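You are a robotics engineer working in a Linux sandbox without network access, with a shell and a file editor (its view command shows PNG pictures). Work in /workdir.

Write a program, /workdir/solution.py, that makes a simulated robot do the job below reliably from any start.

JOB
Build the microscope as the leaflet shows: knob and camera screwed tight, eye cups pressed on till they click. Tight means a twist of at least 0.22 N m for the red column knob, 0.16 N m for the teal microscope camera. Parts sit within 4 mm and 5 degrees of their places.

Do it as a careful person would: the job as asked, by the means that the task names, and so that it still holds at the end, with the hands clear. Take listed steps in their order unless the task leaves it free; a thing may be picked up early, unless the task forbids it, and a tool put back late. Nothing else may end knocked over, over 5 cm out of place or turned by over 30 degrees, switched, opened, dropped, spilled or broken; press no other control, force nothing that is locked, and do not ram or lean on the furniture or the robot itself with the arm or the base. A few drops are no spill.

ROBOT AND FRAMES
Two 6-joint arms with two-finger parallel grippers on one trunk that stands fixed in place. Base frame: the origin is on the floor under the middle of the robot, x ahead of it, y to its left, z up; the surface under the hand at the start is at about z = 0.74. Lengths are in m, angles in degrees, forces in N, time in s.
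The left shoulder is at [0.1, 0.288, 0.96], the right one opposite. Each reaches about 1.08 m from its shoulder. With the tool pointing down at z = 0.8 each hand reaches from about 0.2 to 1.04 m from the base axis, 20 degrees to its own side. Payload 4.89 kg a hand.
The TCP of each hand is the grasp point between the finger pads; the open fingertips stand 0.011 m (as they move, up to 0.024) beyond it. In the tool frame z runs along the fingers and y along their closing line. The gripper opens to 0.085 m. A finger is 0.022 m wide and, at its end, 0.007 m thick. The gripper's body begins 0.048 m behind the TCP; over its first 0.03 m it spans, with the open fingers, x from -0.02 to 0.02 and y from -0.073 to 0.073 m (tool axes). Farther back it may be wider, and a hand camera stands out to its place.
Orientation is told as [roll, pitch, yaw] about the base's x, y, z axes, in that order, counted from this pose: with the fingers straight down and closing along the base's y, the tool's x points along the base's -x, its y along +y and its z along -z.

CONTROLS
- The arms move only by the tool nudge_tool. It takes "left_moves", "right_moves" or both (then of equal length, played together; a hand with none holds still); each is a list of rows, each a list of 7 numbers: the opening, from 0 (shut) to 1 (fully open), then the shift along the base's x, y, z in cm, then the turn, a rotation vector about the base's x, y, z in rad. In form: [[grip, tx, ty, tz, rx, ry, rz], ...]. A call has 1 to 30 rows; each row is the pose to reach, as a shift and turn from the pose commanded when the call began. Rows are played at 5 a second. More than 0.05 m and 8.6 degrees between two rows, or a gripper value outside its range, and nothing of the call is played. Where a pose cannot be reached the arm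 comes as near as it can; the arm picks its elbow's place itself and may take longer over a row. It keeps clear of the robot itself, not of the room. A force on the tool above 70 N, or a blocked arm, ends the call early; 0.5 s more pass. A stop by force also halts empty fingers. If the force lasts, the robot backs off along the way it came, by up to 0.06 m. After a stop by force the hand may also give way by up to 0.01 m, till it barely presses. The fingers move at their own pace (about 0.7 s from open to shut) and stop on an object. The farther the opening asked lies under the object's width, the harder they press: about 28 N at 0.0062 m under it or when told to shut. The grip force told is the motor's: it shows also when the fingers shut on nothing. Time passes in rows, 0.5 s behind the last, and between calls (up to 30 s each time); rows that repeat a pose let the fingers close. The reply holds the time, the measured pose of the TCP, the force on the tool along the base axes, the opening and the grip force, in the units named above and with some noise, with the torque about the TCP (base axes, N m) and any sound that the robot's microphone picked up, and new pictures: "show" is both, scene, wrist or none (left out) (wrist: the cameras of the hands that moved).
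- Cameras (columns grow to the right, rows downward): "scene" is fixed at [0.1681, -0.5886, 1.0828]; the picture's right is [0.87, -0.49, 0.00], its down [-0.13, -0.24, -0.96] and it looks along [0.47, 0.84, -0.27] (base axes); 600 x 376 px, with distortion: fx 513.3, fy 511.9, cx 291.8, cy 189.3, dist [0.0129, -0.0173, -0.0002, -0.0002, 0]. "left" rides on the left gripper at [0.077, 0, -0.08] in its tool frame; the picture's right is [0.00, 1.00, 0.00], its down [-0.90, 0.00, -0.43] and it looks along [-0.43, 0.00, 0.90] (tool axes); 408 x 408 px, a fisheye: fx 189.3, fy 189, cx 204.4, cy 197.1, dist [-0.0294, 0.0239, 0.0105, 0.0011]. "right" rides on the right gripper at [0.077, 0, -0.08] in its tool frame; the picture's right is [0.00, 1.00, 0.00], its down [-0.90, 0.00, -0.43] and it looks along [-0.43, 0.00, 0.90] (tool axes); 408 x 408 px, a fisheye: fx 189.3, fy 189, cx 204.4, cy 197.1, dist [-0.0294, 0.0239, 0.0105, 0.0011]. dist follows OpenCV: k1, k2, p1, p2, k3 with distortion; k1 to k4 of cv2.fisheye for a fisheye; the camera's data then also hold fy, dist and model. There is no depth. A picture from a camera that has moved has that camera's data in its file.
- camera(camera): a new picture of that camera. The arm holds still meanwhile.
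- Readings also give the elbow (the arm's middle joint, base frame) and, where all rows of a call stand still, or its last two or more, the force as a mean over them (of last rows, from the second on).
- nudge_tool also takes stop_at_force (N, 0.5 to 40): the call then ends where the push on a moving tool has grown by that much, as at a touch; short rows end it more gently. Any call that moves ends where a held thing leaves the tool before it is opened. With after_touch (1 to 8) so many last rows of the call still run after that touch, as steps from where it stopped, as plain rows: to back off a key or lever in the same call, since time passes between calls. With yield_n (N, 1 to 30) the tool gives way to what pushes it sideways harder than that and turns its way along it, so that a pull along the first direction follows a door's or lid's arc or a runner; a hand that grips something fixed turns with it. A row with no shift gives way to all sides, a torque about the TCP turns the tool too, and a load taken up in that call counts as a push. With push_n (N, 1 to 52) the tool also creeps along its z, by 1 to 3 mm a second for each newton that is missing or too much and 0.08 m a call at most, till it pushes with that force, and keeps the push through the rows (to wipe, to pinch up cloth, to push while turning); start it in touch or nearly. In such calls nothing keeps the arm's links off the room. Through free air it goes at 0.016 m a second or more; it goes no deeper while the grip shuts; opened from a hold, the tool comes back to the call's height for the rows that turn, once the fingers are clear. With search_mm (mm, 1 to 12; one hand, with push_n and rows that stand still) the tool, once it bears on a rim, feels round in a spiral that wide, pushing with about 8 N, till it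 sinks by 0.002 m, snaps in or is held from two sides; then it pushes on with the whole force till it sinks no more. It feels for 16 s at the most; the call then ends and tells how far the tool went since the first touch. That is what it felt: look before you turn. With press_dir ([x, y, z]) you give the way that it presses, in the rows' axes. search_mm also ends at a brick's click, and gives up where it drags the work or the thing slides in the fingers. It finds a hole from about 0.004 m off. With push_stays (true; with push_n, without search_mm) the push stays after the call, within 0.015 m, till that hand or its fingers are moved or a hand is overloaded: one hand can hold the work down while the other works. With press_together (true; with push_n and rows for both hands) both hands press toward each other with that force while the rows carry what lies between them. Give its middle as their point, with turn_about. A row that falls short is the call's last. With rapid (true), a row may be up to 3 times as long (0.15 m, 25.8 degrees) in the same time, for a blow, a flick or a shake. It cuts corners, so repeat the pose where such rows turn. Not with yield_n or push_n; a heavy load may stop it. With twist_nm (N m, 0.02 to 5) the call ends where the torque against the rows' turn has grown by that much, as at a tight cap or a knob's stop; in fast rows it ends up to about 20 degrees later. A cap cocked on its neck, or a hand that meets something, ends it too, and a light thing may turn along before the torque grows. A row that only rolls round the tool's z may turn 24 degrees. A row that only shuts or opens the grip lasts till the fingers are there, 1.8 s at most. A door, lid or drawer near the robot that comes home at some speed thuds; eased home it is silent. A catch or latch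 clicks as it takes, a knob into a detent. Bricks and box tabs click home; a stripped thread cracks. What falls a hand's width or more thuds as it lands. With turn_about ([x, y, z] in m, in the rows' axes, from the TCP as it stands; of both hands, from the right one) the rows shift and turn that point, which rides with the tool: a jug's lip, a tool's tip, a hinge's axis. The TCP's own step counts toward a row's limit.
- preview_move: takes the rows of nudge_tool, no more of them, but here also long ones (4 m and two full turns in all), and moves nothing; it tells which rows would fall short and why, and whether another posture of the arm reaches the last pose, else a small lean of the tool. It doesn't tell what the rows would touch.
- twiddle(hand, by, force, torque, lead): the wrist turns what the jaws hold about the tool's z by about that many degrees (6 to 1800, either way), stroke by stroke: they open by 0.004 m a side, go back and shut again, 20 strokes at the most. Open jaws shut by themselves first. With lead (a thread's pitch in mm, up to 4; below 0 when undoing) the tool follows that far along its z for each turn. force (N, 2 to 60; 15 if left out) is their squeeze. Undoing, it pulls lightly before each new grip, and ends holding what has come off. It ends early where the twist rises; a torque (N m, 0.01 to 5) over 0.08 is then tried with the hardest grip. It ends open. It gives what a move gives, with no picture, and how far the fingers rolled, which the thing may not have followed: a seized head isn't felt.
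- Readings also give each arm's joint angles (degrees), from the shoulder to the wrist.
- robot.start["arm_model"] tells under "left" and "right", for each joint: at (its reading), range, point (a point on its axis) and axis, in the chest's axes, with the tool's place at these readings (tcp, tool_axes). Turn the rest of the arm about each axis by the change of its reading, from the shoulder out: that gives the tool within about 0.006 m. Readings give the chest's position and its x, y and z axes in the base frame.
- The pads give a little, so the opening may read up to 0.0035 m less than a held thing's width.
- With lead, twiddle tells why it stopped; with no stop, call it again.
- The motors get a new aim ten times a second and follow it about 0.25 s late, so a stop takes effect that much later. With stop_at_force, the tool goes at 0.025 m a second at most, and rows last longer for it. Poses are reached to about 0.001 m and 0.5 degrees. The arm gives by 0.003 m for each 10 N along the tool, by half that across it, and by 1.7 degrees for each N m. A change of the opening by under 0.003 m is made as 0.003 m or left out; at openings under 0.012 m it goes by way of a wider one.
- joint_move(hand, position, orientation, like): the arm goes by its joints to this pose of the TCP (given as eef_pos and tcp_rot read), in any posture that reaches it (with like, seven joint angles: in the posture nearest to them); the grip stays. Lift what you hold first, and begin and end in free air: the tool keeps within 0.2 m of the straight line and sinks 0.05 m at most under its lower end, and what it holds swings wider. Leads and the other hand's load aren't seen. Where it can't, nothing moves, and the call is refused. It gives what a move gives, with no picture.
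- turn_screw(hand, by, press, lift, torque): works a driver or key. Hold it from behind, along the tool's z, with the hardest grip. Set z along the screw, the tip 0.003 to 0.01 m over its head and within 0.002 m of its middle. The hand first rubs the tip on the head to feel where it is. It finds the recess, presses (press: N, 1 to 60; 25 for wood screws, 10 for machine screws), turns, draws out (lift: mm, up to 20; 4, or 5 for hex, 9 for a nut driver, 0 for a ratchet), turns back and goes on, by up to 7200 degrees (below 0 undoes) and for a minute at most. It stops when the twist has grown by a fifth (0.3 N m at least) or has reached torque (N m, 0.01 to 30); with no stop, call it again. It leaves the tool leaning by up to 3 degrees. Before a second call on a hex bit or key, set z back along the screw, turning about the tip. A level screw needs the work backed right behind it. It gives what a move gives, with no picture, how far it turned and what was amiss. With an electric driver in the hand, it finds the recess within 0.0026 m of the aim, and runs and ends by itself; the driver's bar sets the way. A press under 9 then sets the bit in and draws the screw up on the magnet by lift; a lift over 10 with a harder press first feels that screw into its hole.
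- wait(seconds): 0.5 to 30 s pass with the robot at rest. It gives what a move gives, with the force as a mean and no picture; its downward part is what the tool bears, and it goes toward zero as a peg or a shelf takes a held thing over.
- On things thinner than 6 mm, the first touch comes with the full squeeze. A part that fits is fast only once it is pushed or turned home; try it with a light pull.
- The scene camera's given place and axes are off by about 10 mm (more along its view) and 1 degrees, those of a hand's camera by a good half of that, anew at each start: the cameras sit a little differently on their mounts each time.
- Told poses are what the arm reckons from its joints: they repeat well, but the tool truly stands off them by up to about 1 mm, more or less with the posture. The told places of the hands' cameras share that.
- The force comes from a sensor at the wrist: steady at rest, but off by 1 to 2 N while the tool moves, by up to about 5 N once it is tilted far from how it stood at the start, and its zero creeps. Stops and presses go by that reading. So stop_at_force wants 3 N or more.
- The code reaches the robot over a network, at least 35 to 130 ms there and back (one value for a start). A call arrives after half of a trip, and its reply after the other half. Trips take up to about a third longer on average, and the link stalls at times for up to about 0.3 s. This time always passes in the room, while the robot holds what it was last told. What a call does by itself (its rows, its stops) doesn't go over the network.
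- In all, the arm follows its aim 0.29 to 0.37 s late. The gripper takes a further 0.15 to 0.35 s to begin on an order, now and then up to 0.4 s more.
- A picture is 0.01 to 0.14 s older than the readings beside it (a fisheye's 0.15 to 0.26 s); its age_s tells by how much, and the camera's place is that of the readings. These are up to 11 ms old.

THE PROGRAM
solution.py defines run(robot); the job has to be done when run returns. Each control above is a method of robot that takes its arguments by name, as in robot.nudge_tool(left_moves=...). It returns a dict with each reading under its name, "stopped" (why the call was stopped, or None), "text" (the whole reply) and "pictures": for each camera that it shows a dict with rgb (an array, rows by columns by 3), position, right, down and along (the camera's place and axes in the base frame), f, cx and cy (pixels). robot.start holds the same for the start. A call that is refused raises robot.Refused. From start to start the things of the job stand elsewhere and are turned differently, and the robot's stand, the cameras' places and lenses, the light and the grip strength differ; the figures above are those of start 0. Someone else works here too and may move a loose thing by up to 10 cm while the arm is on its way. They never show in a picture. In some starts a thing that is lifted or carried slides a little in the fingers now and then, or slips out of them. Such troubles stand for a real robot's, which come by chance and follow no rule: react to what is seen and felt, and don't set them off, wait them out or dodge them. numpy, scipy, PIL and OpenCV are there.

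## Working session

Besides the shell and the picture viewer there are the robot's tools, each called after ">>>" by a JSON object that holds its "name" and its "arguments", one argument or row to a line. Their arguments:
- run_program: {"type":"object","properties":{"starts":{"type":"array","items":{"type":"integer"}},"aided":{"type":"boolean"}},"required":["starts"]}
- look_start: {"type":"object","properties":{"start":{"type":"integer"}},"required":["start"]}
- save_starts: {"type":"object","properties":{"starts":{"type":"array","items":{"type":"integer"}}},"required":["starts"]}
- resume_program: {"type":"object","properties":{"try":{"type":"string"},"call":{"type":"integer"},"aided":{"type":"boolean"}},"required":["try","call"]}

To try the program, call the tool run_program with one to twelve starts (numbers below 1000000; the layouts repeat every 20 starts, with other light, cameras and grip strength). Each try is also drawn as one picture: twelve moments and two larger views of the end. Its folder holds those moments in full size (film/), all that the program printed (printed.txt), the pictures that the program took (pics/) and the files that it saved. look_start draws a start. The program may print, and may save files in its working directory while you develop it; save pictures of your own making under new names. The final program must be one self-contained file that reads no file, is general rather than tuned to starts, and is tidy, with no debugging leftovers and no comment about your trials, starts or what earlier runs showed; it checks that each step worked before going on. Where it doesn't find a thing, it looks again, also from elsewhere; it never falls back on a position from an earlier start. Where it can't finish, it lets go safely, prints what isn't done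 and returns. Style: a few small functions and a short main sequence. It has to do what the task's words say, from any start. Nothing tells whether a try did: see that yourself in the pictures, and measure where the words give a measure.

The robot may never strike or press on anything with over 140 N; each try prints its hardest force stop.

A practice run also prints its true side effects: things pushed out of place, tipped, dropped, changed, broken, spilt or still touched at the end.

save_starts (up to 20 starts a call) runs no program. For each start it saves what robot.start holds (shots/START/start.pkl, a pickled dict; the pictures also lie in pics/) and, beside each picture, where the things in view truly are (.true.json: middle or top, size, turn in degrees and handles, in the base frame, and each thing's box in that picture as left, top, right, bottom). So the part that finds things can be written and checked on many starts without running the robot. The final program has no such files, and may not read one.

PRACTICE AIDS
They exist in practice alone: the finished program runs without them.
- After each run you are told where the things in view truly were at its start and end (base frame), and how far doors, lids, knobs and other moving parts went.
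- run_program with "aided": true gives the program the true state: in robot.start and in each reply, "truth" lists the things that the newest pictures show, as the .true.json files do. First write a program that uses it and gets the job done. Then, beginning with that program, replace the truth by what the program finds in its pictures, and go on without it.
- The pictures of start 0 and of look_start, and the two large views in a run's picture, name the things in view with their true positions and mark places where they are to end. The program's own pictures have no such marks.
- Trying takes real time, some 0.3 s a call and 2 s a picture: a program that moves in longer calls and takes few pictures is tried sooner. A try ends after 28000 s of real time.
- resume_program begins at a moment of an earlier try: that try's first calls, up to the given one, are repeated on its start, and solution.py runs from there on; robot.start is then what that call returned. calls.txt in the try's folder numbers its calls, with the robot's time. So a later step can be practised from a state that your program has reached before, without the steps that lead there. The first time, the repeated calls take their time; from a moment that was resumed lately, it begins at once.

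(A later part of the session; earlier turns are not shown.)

View /workdir/v/a.png

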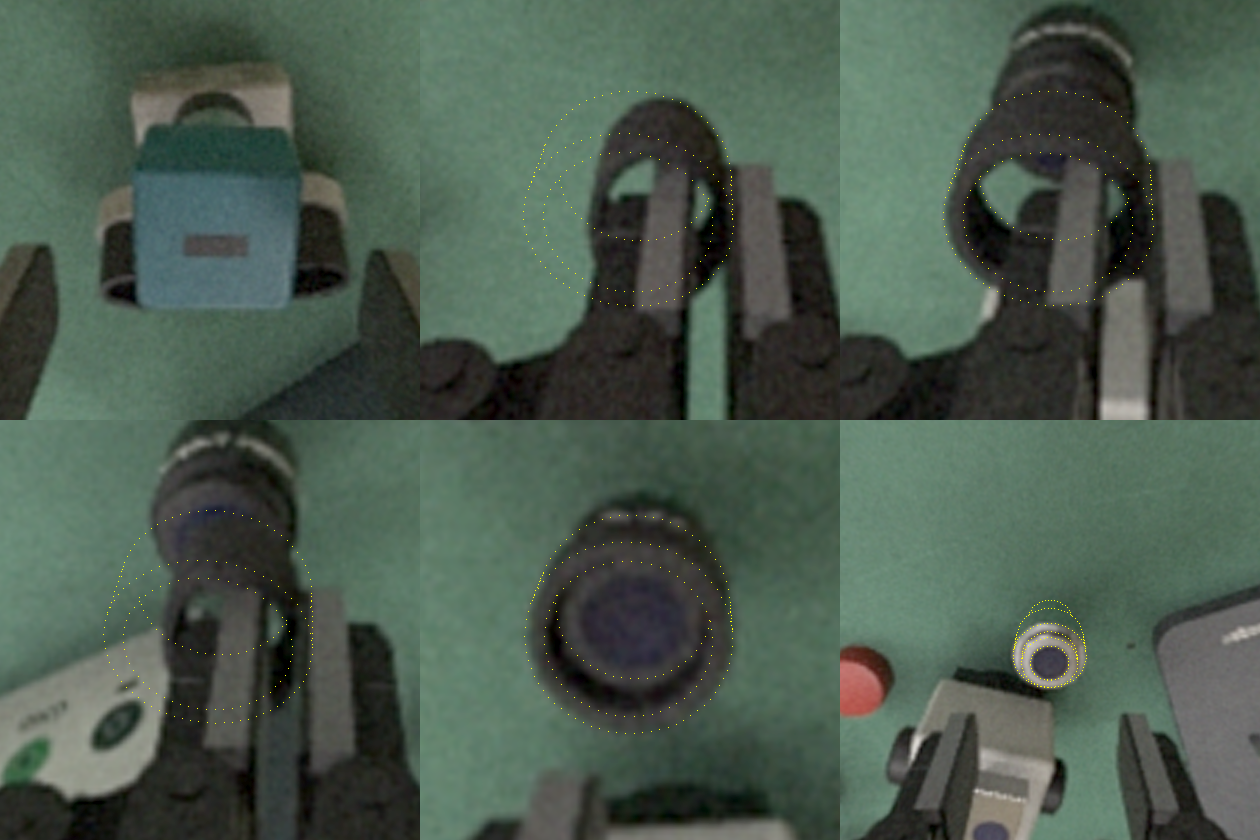

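```bash
cd /workdir && ls && wc -l src/*.py && cat src/m1_geo.py src/m1b_parts.py
```

```text
M.npy
a.txt
an.py
an2.py
an3.py
ba.py
bench0.py
build.sh
cal.json
cal2.py
ed.py
fake.py
fit3.py
fit4.py
g.py
geo.py
leaf.py
lib0.py
load.py
mk.py
mounts.pkl
mounts2.pkl
ortho.py
pics
pm.json
pm.py
runs
shots
smoke.py
sol.py
solution.py
src
st.py
start0
t.py
t1.py
t2.py
t3.py
t_adj.py
t_col.py
t_dbg.py
t_find.py
t_obs.py
t_plan.py
tr.py
v
vw.py
wall.py
   22 src/d_common.py
   22 src/d_exp.py
   24 src/d_main.py
   20 src/d_room.py
   51 src/d_survey.py
   63 src/dev.py
  108 src/m1_geo.py
   50 src/m1b_parts.py
   73 src/m2_view.py
  154 src/m2b_fit.py
  136 src/m2c_find.py
  113 src/m3_arm.py
  148 src/m4_world.py
  115 src/m5_plan.py
  197 src/m6_task.py
 1296 total
"""Build the microscope of the leaflet. Lengths are in mm, angles in degrees, poses are 4 x 4 matrices."""
import functools
import itertools
from collections import namedtuple

import cv2
import numpy as np
from numpy.linalg import inv, norm
from scipy.optimize import least_squares
from scipy.spatial.transform import Rotation

TABLE = 740.0
SAME = np.eye(4)
DOWN = np.diag([-1.0, 1, -1, 1])


class Trouble(Exception):
    """A step did not work out."""


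# ---------------------------------------------------------------- poses and solids

def shift(x=0, y=0, z=0):
    pose = np.eye(4)
    pose[:3, 3] = x, y, z
    return pose


def turn(axis, degrees):
    i, j = {"x": (1, 2), "y": (2, 0), "z": (0, 1)}[axis]
    pose = np.eye(4)
    pose[i, i] = pose[j, j] = np.cos(np.radians(degrees))
    pose[j, i] = np.sin(np.radians(degrees))
    pose[i, j] = -pose[j, i]
    return pose


def motion(six):
    """The pose of a shift and a rotation vector."""
    pose = shift(*six[:3])
    pose[:3, :3] = Rotation.from_rotvec(six[3:], degrees=True).as_matrix()
    return pose


def difference(start, end):
    """The shift and the rotation vector from one pose to another, in the base's axes."""
    rotation = Rotation.from_matrix(end[:3, :3] @ start[:3, :3].T)
    return np.r_[end[:3, 3] - start[:3, 3], rotation.as_rotvec(degrees=True)]


def apply(pose, points):
    return points @ pose[:3, :3].T + pose[:3, 3]


def rect(width, depth, radius=0.0, x=0.0, y=0.0):
    return x, y, width / 2, depth / 2, radius


def disc(diameter, x=0.0, y=0.0):
    return rect(diameter, diameter, diameter / 2, x, y)


Prism = namedtuple("Prism", "outline bottom top colour holes at bevel", defaults=((), SAME, 0.0))


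def outline_distance(outline, points):
    x, y, a, b, r = outline
    u, v = np.abs(points[..., 0] - x) - a + r, np.abs(points[..., 1] - y) - b + r
    return np.hypot(np.maximum(u, 0), np.maximum(v, 0)) + np.minimum(np.maximum(u, v), 0) - r


def distance(shape, points):
    """The signed distance of points from a list of prisms."""
    nearest = np.inf
    for prism in shape:
        local = apply(inv(prism.at), points)
        side = outline_distance(prism.outline, local)
        for hole in prism.holes:
            side = np.maximum(side, -outline_distance(hole, local))
        end = np.maximum(prism.bottom - local[..., 2], local[..., 2] - prism.top)
        outside = np.hypot(np.maximum(side, 0), np.maximum(end, 0))
        nearest = np.minimum(nearest, outside + np.minimum(np.maximum(side, end), 0))
    return nearest


def rim(outline, step):
    """Points round an outline, and their outward normals."""
    x, y, a, b, r = outline
    points, normals = [], []
    for normal in np.array([[1.0, 0], [0, 1], [-1, 0], [0, -1]]):
        tangent = np.array([-normal[1], normal[0]])
        half = abs(tangent @ [a, b]) - r
        along = spread(-half, half, step)
        points.append(normal * [a, b] + np.outer(along, tangent))
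        normals.append(np.tile(normal, (len(along), 1)))
        arc = spread(0, r * np.pi / 2, step) / max(r, 1e-9)
        normals.append(np.outer(np.cos(arc), normal) + np.outer(np.sin(arc), tangent))
        points.append((normal + tangent) * [a - r, b - r] + r * normals[-1])
    return np.vstack(points) + [x, y], np.vstack(normals)


def spread(low, high, step):
    count = int((high - low) / step + 0.5)
    return low + (np.arange(count) + 0.5) / max(count, 1) * (high - low)


def at_height(points, z):
    return np.c_[points, np.full(len(points), z)]


# ---------------------------------------------------------------- the parts, each with z = 0 at its foot

def pair(make):
    return [make(1), make(-1)]


def side_knobs(diameter, y, z, inner, outer):
    return pair(lambda s: Prism(disc(diameter), inner, outer, "black", at=shift(0, y, z) @ turn("y", 90 * s), bevel=0.5))


def tube_mouth(side):
    return shift(31 * side, -28.6, 52.7) @ turn("x", 30)


SHAPES = {
    "base": [Prism(rect(170.2, 220.2, 14.7), 0, 18, "grey", bevel=1), Prism(rect(49.5, 49.5, 2, 0, 75), 18, 48, "grey"),
             Prism(rect(24.6, 24.6, 0.5, 0, 75), 48, 187.6, "metal"), Prism(disc(5.7, 0, 75), 187.6, 200, "metal"),
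             *pair(lambda s: Prism(disc(5.4, 50 * s, -35), 18, 35, "metal"))],
    "heat pad": [Prism(rect(119.7, 49.9, 3.5), 0, 8, "white", pair(lambda s: disc(6.2, 50 * s)))],
    "board holder": [Prism(rect(119.4, 49.7, 3), 0, 11.8, "blue",
                           pair(lambda s: disc(6.4, 50 * s)) + pair(lambda s: rect(16.7, 40.8, 0, 28 * s)))],
    "jaw": [Prism(rect(15.5, 39.7), 0, 19, "beige"), Prism(rect(9.9, 39.7), 19, 24.8, "beige")],
    "long spacer": [Prism(rect(35.8, 35.8, 3), 0, 40, "black", [rect(25.7, 25.7)])],
    "short spacer": [Prism(rect(35.8, 35.8, 3), 0, 22, "black", [rect(25.7, 25.7)])],
    "ring light": [Prism(rect(39.6, 39.6, 3, 0, 63), 0, 27.8, "black", [rect(25.4, 25.4, 0, 0, 63)]),
                   Prism(disc(72, 0, -47), 0, 11.3, "black", [disc(46.2, 0, -47)]),
                   Prism(rect(28.2, 64, 0, 0, 17), 0, 9, "black"), Prism(disc(8, 0, 14.7), 9, 9.1, "red")],
    "focus arm": [Prism(rect(55.8, 164, 4), 0, 18, "white", [rect(44.7, 48.7, 0, 0, -50), rect(25.5, 25.5, 0, 0, 60)]),
                  Prism(rect(44, 73.8, 4, 0, 45), 18, 50, "white", [rect(25.5, 25.5, 0, 0, 60)]),
                  *side_knobs(28.6, 26, 34, 22, 36.3)],
    "knob": [Prism(disc(33.5), 0, 16.5, "red", bevel=0.5)],
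    "zoom body": [Prism(rect(52, 56, 3), 33, 74.3, "white", bevel=0.7), Prism(rect(35.8, 39.7), 74.3, 84, "metal"),
                  Prism(rect(43.6, 47.6), 14.3, 33, "black"), Prism(disc(36.3), 0, 14.3, "black"),
                  *side_knobs(24.6, 0, 54.3, 26, 34.6), *pair(lambda s: Prism(disc(14, 9 * s), 84, 84.1, "glass"))],
    "head": [Prism(rect(55.7, 63.9, 3, 0, 7.2), 0, 28.5, "white"),
             Prism(disc(29.6, 0, 23.3), 28.5, 52, "black", [disc(25, 0, 23.3)]),
             *pair(lambda s: Prism(disc(29.6), -23.7, 0, "black", [disc(25)], tube_mouth(s))),
             *pair(lambda s: Prism(disc(34), -36, -23.7, "white", (), tube_mouth(s)))],
    "eyepiece": [Prism(disc(22.4), 0, 20, "metal"), Prism(disc(29.7), 20, 39.5, "black"),
                 Prism(disc(25.8), 39.5, 48.5, "black"), Prism(disc(18), 48.5, 48.6, "glass")],
    "eye cup": [Prism(disc(33.8), 0, 14.8, "black", [disc(27.4)])],
    "adapter": [Prism(disc(22.5), 0, 20.5, "metal"), Prism(disc(30.3), 20.5, 37.3, "metal"),
                Prism(disc(22.7), 37.3, 43, "metal"), Prism(disc(15.6), 43, 43.1, "glass")],
    "camera": [Prism(rect(37.5, 37.5, 2), 6, 38, "teal", bevel=0.6), Prism(disc(31), 0, 6, "black")],
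    "leaflet": [Prism(rect(421, 190), 0, 2, "white"),
                Prism(rect(421, 2), 0, 335, "white", at=shift(0, -94) @ turn("x", -28.6))],
    "power supply": [Prism(rect(106, 180, 3), 0, 138, "slate")],
}
```

```bash
cd /workdir && cat src/m2_view.py src/m2b_fit.py
```

```text
# ---------------------------------------------------------------- pictures

CAMERA = shift(77, 0, -80) @ turn("y", -25.45) @ turn("z", 90)


class View:
    """A picture of a hand's fisheye camera; its place follows the arm's calibration."""

    def __init__(self, arm, picture):
        self.arm, self.tool, self.width, self.lens, self.rgb = arm, arm.pose, arm.width, picture, picture["rgb"]
        self.smooth = cv2.GaussianBlur(self.rgb.astype(np.float32), (0, 0), 0.6) + 1

    @property
    def pose(self):
        return self.tool @ CAMERA @ motion(self.arm.mount)

    def bend(self, angle):
        return angle * np.polyval([*self.lens["dist"][::-1], 1], angle * angle)

    def project(self, points):
        local = apply(inv(self.pose), points)
        radius = np.hypot(local[..., 0], local[..., 1]) + 1e-9
        flat = local[..., :2] * (self.bend(np.arctan2(radius, local[..., 2])) / radius)[..., None]
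        return flat * [self.lens["f"], self.lens["fy"]] + [self.lens["cx"], self.lens["cy"]]

    def rays(self, pixels):
        """Directions of pixels, in the camera's axes."""
        flat = (pixels - [self.lens["cx"], self.lens["cy"]]) / [self.lens["f"], self.lens["fy"]]
        radius, angles = norm(flat, axis=-1, keepdims=True) + 1e-9, np.linspace(0, 1.6, 2000)
        angle = np.interp(radius, self.bend(angles), angles)
        return np.concatenate([flat / radius * np.sin(angle), np.cos(angle)], -1)

    def open_area(self):
        """The pixels that show neither the lens's rim nor the hand itself."""
        rays = self.rays(np.indices(self.rgb.shape[1::-1]).T).astype(np.float32)
        hand = hand_balls(self.width)
        centres = apply(inv(self.pose) @ self.tool, hand[:, :3])
        area = (rays[..., 2] > 0.46) & (rays[..., 1] < 0.75)
        for centre, radius in zip(centres, hand[:, 3] + 1.5):
            if norm(centre) > radius + 35:
                area &= rays @ centre.astype(np.float32) < np.sqrt(centre @ centre - radius ** 2)
        return area


def sample(image, pixels, how=cv2.INTER_LINEAR):
    return cv2.remap(image, pixels.astype(np.float32), None, how)


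def calibrate(arm, views):
    """Find how the camera sits on the hand, from the features that its pictures share."""
    sift, features, matches = cv2.SIFT_create(1500, contrastThreshold=0.02, enable_precise_upscale=True), [], []
    for view in views:
        grey = cv2.cvtColor(view.rgb, cv2.COLOR_RGB2GRAY)
        points, codes = sift.detectAndCompute(grey, cv2.erode(view.open_area.astype(np.uint8), np.ones((9, 9))))
        features.append((view, view.rays(np.array([point.pt for point in points])), codes))
    for (one, rays1, codes1), (two, rays2, codes2) in itertools.combinations(features, 2):
        best = [a for a, b in cv2.BFMatcher().knnMatch(codes1, codes2, k=2) if a.distance < 0.7 * b.distance]
        matches.append((one, rays1[[m.queryIdx for m in best]], two, rays2[[m.trainIdx for m in best]]))

    def errors(mount):
        arm.mount, gaps = mount, [mount / [8, 8, 12, 0.6, 0.6, 0.6] / 3]
        for one, rays1, two, rays2 in matches:
            a, b, line = rays1 @ one.pose[:3, :3].T, rays2 @ two.pose[:3, :3].T, two.pose[:3, 3] - one.pose[:3, 3]
            scale = np.hypot(norm(np.cross(a, line), axis=1), norm(np.cross(b, line), axis=1))
            gaps.append(one.lens["f"] * (np.cross(a, b) @ line) / scale)
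        return np.concatenate(gaps)

    for scale in (3, 1, 0.4):
        arm.mount = least_squares(errors, arm.mount, loss="cauchy", f_scale=scale).x
    return errors(arm.mount)


# ---------------------------------------------------------------- fitting shapes to edges

class Thing:
    def __init__(self, name, pose, shape=None):
        self.name, self.pose, self.shape = name, pose, shape or SHAPES[name]
        self.points = np.vstack([apply(p.at, at_height(rim(p.outline, 8)[0], z))
                                 for p in self.shape for z in (p.bottom, (p.bottom + p.top) / 2, p.top)])
        self.radius = norm(self.points, axis=1).max()


def edges(shape, eye, step):
    """Points and directions of a shape's rims, and of its contours as seen from the eye."""
    points, tangents = [], []
    for prism in shape:
        local, found = apply(inv(prism.at), eye), []
        for outline, bevel in [(prism.outline, prism.bevel)] + [(hole, 0) for hole in prism.holes]:
            ring, normals = rim(outline, step)
            for z in {prism.bottom + bevel, prism.top - bevel}:
                found.append((at_height(ring - bevel * normals, z), at_height(normals @ [[0, 1], [-1, 0]], 0)))
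        x, y, a, b, r = prism.outline
        heights = spread(prism.bottom, prism.top, step)
        for corner, side in itertools.product(np.array([[1, 1], [1, -1], [-1, 1], [-1, -1]]), (1, -1)):
            centre = corner * [a - r, b - r] + [x, y]
            sight = local[:2] - centre
            angle = np.arctan2(sight[1], sight[0]) + side * np.arccos(min(1, r / norm(sight)))
            normal = np.array([np.cos(angle), np.sin(angle)])
            if (normal * corner > 0).all() and norm(sight) > r:
                found.append((np.c_[np.tile(centre + r * normal, (len(heights), 1)), heights],
                              np.tile([0, 0, 1.0], (len(heights), 1))))
        points += [apply(prism.at, p) for p, _ in found]
        tangents += [t @ prism.at[:3, :3].T for _, t in found]
    return np.vstack(points), np.vstack(tangents)


def crossing(outline, eye, rays, grow):
    """Where rays enter and leave an outline."""
    x, y, a, b, r = outline
    angles = np.arange(24) * np.pi / 12
    normals = np.c_[np.cos(angles), np.sin(angles)]
    speed = rays[:, :2] @ normals.T + 1e-12
    at = (np.abs(normals) @ [a - r, b - r] + r + grow + normals @ ([x, y] - eye[:2])) / speed
    return np.where(speed < 0, at, -np.inf).max(1), np.where(speed > 0, at, np.inf).min(1)


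def hidden(thing, eye, points, grow):
    """Which points lie behind a thing that is grown by so much."""
    covered = np.zeros(len(points), bool)
    sights, centre = points - eye, thing.pose[:3, 3] - eye
    near = np.flatnonzero(norm(np.cross(sights, centre), axis=1) < (thing.radius + 5) * norm(sights, axis=1))
    for prism in thing.shape if len(near) else ():
        back, more = inv(thing.pose @ prism.at), grow - prism.bevel
        origin, rays = apply(back, eye), sights[near] @ back[:3, :3].T + 1e-12
        ends = (np.array([[prism.bottom - more], [prism.top + more]]) - origin[2]) / rays[:, 2]
        enter, leave = crossing(prism.outline, origin, rays, more)
        enter, leave = np.maximum(enter, ends.min(0)).clip(0), np.minimum(leave, ends.max(0)).clip(None, 1)
        hit = (enter < leave) & (prism.top - prism.bottom + 2 * more > 0)
        for hole in prism.holes:
            first, last = crossing(hole, origin, rays, -more)
            hit &= (first > enter) | (last < leave)
        covered[near] |= hit
    return covered


def seek(image, pixels, normals, reach):
    """The offset and the strength of the edge next to each pixel, along its normal."""
    steps = np.arange(-reach - 1, reach + 1.1, 0.5)
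    lines = pixels[:, None] + normals[:, None] * steps[:, None]
    profile = sum(sample(image, lines + k * (normals @ [[0, 1], [-1, 0]])[:, None], cv2.INTER_CUBIC) for k in (-1, 0, 1))
    slope = norm(profile[:, 2:] - profile[:, :-2], axis=2) / 3
    before, middle, after, steps = slope[:, :-2], slope[:, 1:-1], slope[:, 2:], steps[2:-2]
    merit = middle * (middle >= before) * (middle > after) * np.exp(-(steps / reach) ** 2)
    best = np.arange(len(pixels)), merit.argmax(1)
    bend = np.minimum(before - 2 * middle + after, -1e-6)[best]
    found = merit[best] > 0
    return found * (steps[best[1]] + 0.25 * (before - after)[best] / bend), found * middle[best]


Marks = namedtuple("Marks", "view thing points pixels normals weights")


def measure(view, thing, others, reach):
    """Pair the visible edges of a thing with edges in a picture."""
    eye = view.pose[:3, 3]
    grain = norm(eye - thing.pose[:3, 3]) / view.lens["f"]
    points, tangents = edges(thing.shape, apply(inv(thing.pose), eye), max(1.5, 2.5 * grain))
    places = apply(thing.pose, points)
    seen = sample(view.open_area.astype(np.uint8), view.project(places)[None], cv2.INTER_NEAREST)[0] > 0
    for other in others:
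        seen[seen] = ~hidden(other, eye, places[seen], -0.4 if other is thing else 1.0)
    if seen.sum() < 8:
        return None
    pixels = view.project(places[seen])
    normals = (view.project(apply(thing.pose, points + 0.1 * tangents)[seen]) - pixels) @ [[0, 1], [-1, 0]]
    normals /= norm(normals, axis=1, keepdims=True) + 1e-9
    offsets, strengths = seek(view.smooth, pixels, normals, reach)
    return Marks(view, thing, points[seen], pixels + normals * offsets[:, None], normals, ((strengths - 3) / 12).clip(0, 1))


def misfit(marks):
    return ((marks.view.project(apply(marks.thing.pose, marks.points)) - marks.pixels) * marks.normals).sum(1)


def fit(pairs, others, assign, spreads, reaches):
    """Adjust the numbers that assign() takes till the things match their views; tell the share of edges that do."""
    values, spreads = np.zeros(len(spreads)), np.array(spreads, float)
    for reach in reaches:
        assign(values)
        marks = list(filter(None, (measure(view, thing, others, reach) for view, thing in pairs)))
        if not marks:
            return 0.0
        weights, slopes = np.concatenate([m.weights for m in marks]), []
        for nudge in np.vstack([np.diag(spreads) * 1e-3, 0 * spreads]):
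            assign(values + nudge)
            slopes.append(np.concatenate([misfit(m) for m in marks]))
        errors, step = slopes.pop(), np.zeros(len(values))
        slopes = (np.array(slopes) - errors) * 1e3
        for _ in range(8):
            trusted = slopes * weights / (1 + ((errors + step @ slopes) / (reach / 4)) ** 2) ** 2
            step = -np.linalg.solve(trusted @ slopes.T + np.eye(len(values)), trusted @ errors + values / spreads)
        values += step * spreads
    assign(values)
    return np.mean(weights * (np.abs(errors + step @ slopes) < 0.8))


FLAT = (10, 10, 0, 0, 0, 10)


def locate(thing, views, others, spreads=FLAT, reaches=(5, 3, 2, 1.5), about=None, riders=()):
    """Fit a thing's pose. The spreads tell how far it may shift and turn in the axes of about, or in its own."""
    about = thing.pose if about is None else about
    free, relative = np.flatnonzero(spreads), {each: inv(about) @ each.pose for each in (thing, *riders)}

    def assign(values):
        moved = about @ motion(values @ np.eye(6)[free])
        for each, pose in relative.items():
            each.pose = moved @ pose

    return fit(list(itertools.product(views, relative)), {thing, *others}, assign, np.array(spreads)[free], reaches)


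def adjust(arm, views, things, others):
    """Fit how the camera sits on the hand, together with the places of things that stand on the bench."""
    mount, poses = arm.mount, [thing.pose for thing in things]

    def assign(values):
        arm.mount = mount + values[:6]
        for thing, pose, (x, y, yaw) in zip(things, poses, values[6:].reshape(-1, 3)):
            thing.pose = pose @ shift(x, y) @ turn("z", yaw)

    pairs = [(view, thing) for view in views for thing in others
             if view.arm is arm and norm(view.pose[:3, 3] - thing.pose[:3, 3]) < 520]
    return fit(pairs, others, assign, [2, 2, 3, 0.2, 0.2, 0.2] + [5] * 3 * len(things), (2.5, 1.5, 1.5))
```

```bash
cd /workdir && cat src/m2c_find.py src/m3_arm.py
```

```text
# ---------------------------------------------------------------- finding things by their colours

# The mean and spread of log green, log red/green and log blue/green, all counted from the bench mat's.
COLOURS = {"mat": ((0, 0, 0), (0.6, 0.08, 0.08)), "black": ((-1.2, 0.28, 0.1), (0.5, 0.25, 0.25)),
           "white": ((0.7, 0.4, 0.14), (0.45, 0.1, 0.1)), "grey": ((-0.2, 0.37, 0.22), (0.4, 0.1, 0.08)),
           "blue": ((-0.5, -0.12, 0.62), (0.7, 0.15, 0.18)), "teal": ((0, -0.08, 0.35), (0.5, 0.14, 0.12)),
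           "beige": ((0.1, 0.54, -0.3), (0.5, 0.13, 0.13)), "red": ((-0.5, 1.2, 0.1), (0.6, 0.35, 0.2)),
           "glass": ((-0.6, 0.37, 0.5), (0.7, 0.12, 0.22)), "metal": ((0, 0.38, 0.18), (0.9, 0.13, 0.2)),
           "slate": ((0, 0.3, 0.3), (0.5, 0.07, 0.07))}
CELL = 3.0


def greenish(view):
    red, green, blue = view.smooth.transpose(2, 0, 1)
    return (green > 1.25 * red) & (green > 1.05 * blue) & (green > 25) & view.open_area


def likeness(view):
    """How well each pixel matches each colour."""
    logs = np.log(view.smooth) @ np.float32([[0, 1, 0], [1, -1, -1], [0, 0, 1]])
    logs -= np.median(logs[greenish(view)], 0)
    return {name: view.open_area * np.exp(-0.5 * (((logs - np.float32(mean)) / np.float32(width)) ** 2).sum(2))
            for name, (mean, width) in COLOURS.items()}


def grid(xs, ys, z):
    return np.stack(np.meshgrid(xs, ys, [z], indexing="ij"), -1)[:, :, 0]


def find_bench(views):
    """The bench top's frame: at its front left corner, with x into the depth and y to the left."""
    cells = grid(np.arange(-300, 1700, 4.0), np.arange(-1700, 1200, 4.0), TABLE)
    votes, looks = np.zeros((2, *cells.shape[:2]))
    for view in views:
        pixels, weight = view.project(cells), norm(cells - view.pose[:3, 3], axis=2) ** -4
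        votes += weight * sample(greenish(view).astype(np.float32), pixels)
        looks += weight * sample(view.open_area.astype(np.float32), pixels)
    mat = cv2.morphologyEx((votes > 0.5 * looks).astype(np.uint8), cv2.MORPH_OPEN, np.ones((5, 5)))
    _, labels, sizes, _ = cv2.connectedComponentsWithStats(cv2.dilate(mat, np.ones((11, 11))))
    points = cells[(labels == 1 + sizes[1:, 4].argmax()) & (mat > 0)][:, :2]
    _, (depth, length), angle = cv2.minAreaRect(points.astype(np.float32))
    frame = turn("z", (angle + 90 * (depth > length) + 90) % 180 - 90)
    local = points @ frame[:2, :2]
    return frame @ shift(local[:, 0].min(), local[:, 1].max(), TABLE)


class Chart:
    """What some views say about the colours at each height over a patch of the bench."""

    def __init__(self, views, frame, depth, length):
        self.views, self.frame, self.maps = views, frame, [likeness(view) for view in views]
        self.cells = grid(np.arange(0, depth, CELL), np.arange(0, length, CELL), 0)
        self.places = apply(frame, self.cells)
        self.weights = [np.float32((400 / norm(self.places - view.pose[:3, 3], axis=2)) ** 3) for view in views]
        self.pixels, self.layer = functools.lru_cache(8)(self.pixels), functools.cache(self.layer)

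    def pixels(self, z):
        return [view.project(self.places + [0, 0, z]).astype(np.float32) for view in self.views]

    def layer(self, colour, z):
        """The log of the chance that a point at this height has the colour, is "solid", or shows the "mat" behind it."""
        power, total, looks = (3 if colour in ("mat", "solid") else 1), 0, 0.02
        for view, maps, weight, pixels in zip(self.views, self.maps, self.weights, self.pixels(z)):
            total += weight * sample(maps.get(colour, maps["mat"]), pixels) ** power
            looks += weight * sample(view.open_area.astype(np.float32), pixels)
        chance = (total / looks) ** (1 / power)
        return np.log(0.05 + np.pad(1 - chance if colour == "solid" else chance, 100))

    def match(self, probes, yaw):
        """How well the probes match at each place, from 0 to 1."""
        (rows, columns), score = self.cells.shape[:2], 0
        for colour, points in probes.items():
            steps = np.rint(apply(turn("z", yaw), points) / CELL).astype(int) + 100
            score += sum(self.layer(colour, 4 * z)[i:i + rows, j:j + columns]
                         for (i, j, _), z in zip(steps, np.rint(points[:, 2] / 4))) / len(points)
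        return np.exp(score / len(probes))

    def guesses(self, thing, probes, others):
        """Likely poses of a thing that stands on the bench beside the others, with their scores, best first."""
        period = 360 // FOLDS.get(thing.name, 1)
        yaws = np.arange(0, period, min(15, 500 / thing.radius))
        scores = np.array([self.match(probes, yaw) for yaw in yaws])
        for other in others:
            near = norm(self.places - other.pose[:3, 3], axis=2) < other.radius + 10
            scores[:, near] *= distance(other.shape, apply(inv(other.pose), self.places[near] + [0, 0, 7])) > 10
        while True:
            k, i, j = np.unravel_index(scores.argmax(), scores.shape)
            yield scores[k, i, j], self.frame @ shift(*self.cells[i, j]) @ turn("z", yaws[k])
            alike = np.abs((yaws - yaws[k] + period / 2) % period - period / 2) <= 45
            scores[alike[:, None, None] & (norm(self.cells - self.cells[i, j], axis=2) < 25)] = 0

    def find(self, thing, others):
        """Put a thing where its colours and edges match best, and tell how well they do."""
        results = []
        for score, thing.pose in itertools.islice(self.guesses(thing, probes_of(thing), others), 6):
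            if results and score < 0.85 * results[0][2]:
                break
            views = sorted(self.views, key=lambda view: norm(view.pose[:3, 3] - thing.pose[:3, 3]))[:7]
            results.append((locate(thing, views, others, reaches=(4, 2.5, 1.5)), thing.pose, score))
        share, thing.pose, score = max(results, key=lambda result: result[0] * result[2])
        return share * score


FOLDS = {"heat pad": 2, "board holder": 2, "jaw": 2, "zoom body": 2, "long spacer": 4, "short spacer": 4, "camera": 4,
         "knob": 24, "eyepiece": 24, "eye cup": 24, "adapter": 24}


def probes_of(thing):
    """Points on a thing's upper faces by colour, points in it, and points round it through which the mat shows."""
    rng, faces, solid = np.random.default_rng(0), {}, []
    for prism in thing.shape:
        x, y, a, b, _ = prism.outline
        points = rng.uniform([x - a, y - b, prism.bottom], [x + a, y + b, prism.top], (600, 3))
        top = apply(prism.at, at_height(points[:, :2], prism.top))
        keep = distance([prism._replace(bottom=-999, top=999)], top) < -1
        top = top[keep & (distance(thing.shape, top + [0, 0, 0.5]) > 0.4) & (distance(thing.shape, top + [0, 0, 9]) > 4)][:30]
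        if min(a, b) > 4.5 and len(top) and prism.at is SAME:
            faces.setdefault(prism.colour, []).append(top)
        if min(a, b) > 4.5:
            solid.append(top if prism.colour in ("metal", "glass") else apply(prism.at, points[keep][:30]))
    low, high = thing.points.min(0) - 12, thing.points.max(0) + 12
    points = rng.uniform([low[0], low[1], -20], [high[0], high[1], min(high[2], 70)], (8000, 3)).clip([-999, -999, 0])
    gap, beneath = distance(thing.shape, points), [points * [1, 1, 0] + [0, 0, z] for z in (1, 20, 35, 50)]
    free = (gap > 6) & (gap < 14) & (np.min([distance(thing.shape, p) for p in beneath], 0) > 6 - 0.3 * points[:, 2])
    faces.update(solid=solid, mat=[points[free]])
    return {colour: rng.permutation(np.vstack(found))[:90 if colour == "mat" else 45] for colour, found in faces.items()}


def front_probes(thing):
    """Probes for a big thing whose far side is out of sight: its rim, and the mat before it."""
    prism = thing.shape[0]
    ring, normals = rim(prism.outline, 12)
    return {prism.colour: at_height(ring - 5 * normals, prism.top)[ring[:, 1] < 90],
            "mat": at_height(ring + 7 * normals, 0)[ring[:, 1] < -55]}


# ---------------------------------------------------------------- the arms

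def tip_length(opening):
    """How far the fingertips stand beyond the TCP."""
    return np.sqrt(57.5 ** 2 - (opening / 2 - 5.5) ** 2) - 33


def balls(start, end, radius, count):
    return np.c_[np.linspace(start, end, count), np.full(count, radius)]


def hand_balls(opening):
    """Balls (x, y, z, radius) that fill the gripper and its camera, in the tool frame."""
    y, tip = opening / 2, tip_length(opening)
    half = [balls((-8, y + 3.5, tip - 3.5), (8, y + 3.5, tip - 3.5), 3.5, 4),
            balls((20, 0, -95), (20, 8, -95), 15, 1), balls((0, 22, -90), (0, 22, -115), 20, 2)]
    for x in (-1, 1):
        half += [balls((5 * x, y + 7, tip - 12), (5 * x, y + 7, tip - 40), 7, 5),
                 balls((9 * x, y + 24, tip - 45), (9 * x, 58, -75), 11, 4),
                 balls((9 * x, y + 9, tip - 46), (9 * x, 14, -70), 9, 4),
                 balls((9 * x, 8, -59), (9 * x, 44, -84), 11, 3)]
    half += [balls((-44, 8, -94), (-44, 8, -108), 13, 2)]
    middle = [balls((45, 0, -102), (85, 0, -98), 20, 4), balls((0, 0, -120), (0, 0, -150), 39, 2)]
    return np.vstack(half + [np.vstack(half) * [1, -1, 1, 1]] + middle)


class Arm:
    """One arm with its camera. Its posture is (azimuth, reach, height, pitch, swing, roll)."""

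    def __init__(self, robot, name):
        self.robot, self.name, self.reply = robot, name, robot.start
        self.side = 1 if name == "left" else -1
        self.shoulder = np.array([60.0, 420 * self.side, 960])
        self.mount, self.opening, self.load, self.hold = np.zeros(6), 85.0, None, SAME

    def read(self, key):
        return np.array(self.reply[f"{self.name}_{key}"])

    @property
    def pose(self):
        pose = shift(*1000 * self.read("eef_pos"))
        pose[:3, :3] = Rotation.from_euler("xyz", self.read("tcp_rot"), degrees=True).as_matrix()
        return pose @ DOWN

    @property
    def width(self):
        return 1000 * self.read("gripper_width")

    def posture(self, pose):
        x, y, z = pose[:3, 3] - 242 * pose[:3, 2] - self.shoulder
        ahead = np.sqrt(max(x * x + y * y - 134 ** 2, 1))
        azimuth = np.degrees(np.arctan2(y, x) + self.side * np.arctan2(134, ahead))
        m = turn("z", -azimuth) @ pose @ DOWN
        pitch, swing, roll = np.arctan2(m[0, 2], m[2, 2]), -np.arcsin(m[1, 2]), np.arctan2(m[1, 0], m[1, 1])
        return np.r_[azimuth, ahead - 100 * np.cos(pitch), z + 100 * np.sin(pitch), np.degrees([pitch, swing, roll])]

    def links(self, posture):
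        """The poses of the shoulder, the wrist's first joint, its middle and the tool."""
        azimuth, reach, height, pitch, swing, roll = posture
        shoulder = shift(*self.shoulder) @ turn("z", azimuth)
        wrist = shoulder @ shift(reach, 0, height) @ turn("y", pitch)
        middle = wrist @ shift(100, -134 * self.side) @ turn("x", swing)
        return shoulder, wrist, middle, middle @ turn("z", roll) @ DOWN @ shift(z=242)

    def pose_of(self, posture):
        return self.links(posture)[-1]

    @staticmethod
    def reaches(posture):
        _, reach, height, pitch, swing, roll = posture
        return (np.hypot(reach, height) < 808 and reach > 110 and -95 < pitch < 50
                and abs(swing) < 65 and abs(roll) < 168)

    def arm_balls(self, posture):
        shoulder, wrist, middle, _ = self.links(posture)
        span = np.hypot(*posture[1:3])
        rise = np.arctan2(posture[2], posture[1]) + np.arccos(min(1, (425 ** 2 + span ** 2 - 392 ** 2) / (850 * span)))
        elbow, inward = 425 * np.array([np.cos(rise), 0, np.sin(rise)]), np.array([0, -self.side, 0])
        return np.vstack([balls(*apply(shoulder, np.array([138 * inward, elbow + 138 * inward])), 62, 8),
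                          balls(apply(shoulder, elbow), wrist[:3, 3], 48, 10),
                          balls(*apply(wrist, np.outer([-10, 134], inward)), 48, 4),
                          balls(*apply(middle, np.array([[-100, 0, 0], [-50, 0, 0]])), 46, 2),
                          balls(*apply(middle, np.array([[0, 0, 20], [0, 0, -70]])), 46, 4)])

    def body(self, pose, opening):
        """Balls that fill the arm and its hand at a pose."""
        hand = hand_balls(opening)
        return np.vstack([self.arm_balls(self.posture(pose)), np.c_[apply(pose, hand[:, :3]), hand[:, 3]]])

    def send(self, steps, **options):
        """Play shifts and turns from the present pose; tell why the arm stopped, if it did."""
        rows = [[self.opening / 85, *(step[:3] / 10), *np.radians(step[3:])] for step in steps]
        self.reply = self.robot.nudge_tool(**{f"{self.name}_moves": np.array(rows).tolist()}, **options)
        return self.reply["stopped"]

    def play(self, poses, **options):
        """Go through poses that lie a row apart, till something stops the arm."""
        for first in range(0, len(poses), 30):
            if self.send([difference(self.pose, pose) for pose in poses[first:first + 30]], **options):
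                break
        return self.reply["stopped"]

    def sweep(self, postures):
        """Poses a row apart along a line through postures."""
        poses = [self.pose_of(postures[0])]
        for start, end in zip(postures, postures[1:]):
            fine = [self.pose_of(posture) for posture in np.linspace(start, end, 7)]
            steps = np.array([difference(a, b) for a, b in zip(fine, fine[1:])])
            count = int(6 * max(norm(steps[:, :3], axis=1).max() / 42, norm(steps[:, 3:], axis=1).max() / 7.5)) + 1
            poses += [self.pose_of(posture) for posture in np.linspace(start, end, count + 1)[1:]]
        return poses[1:]
```

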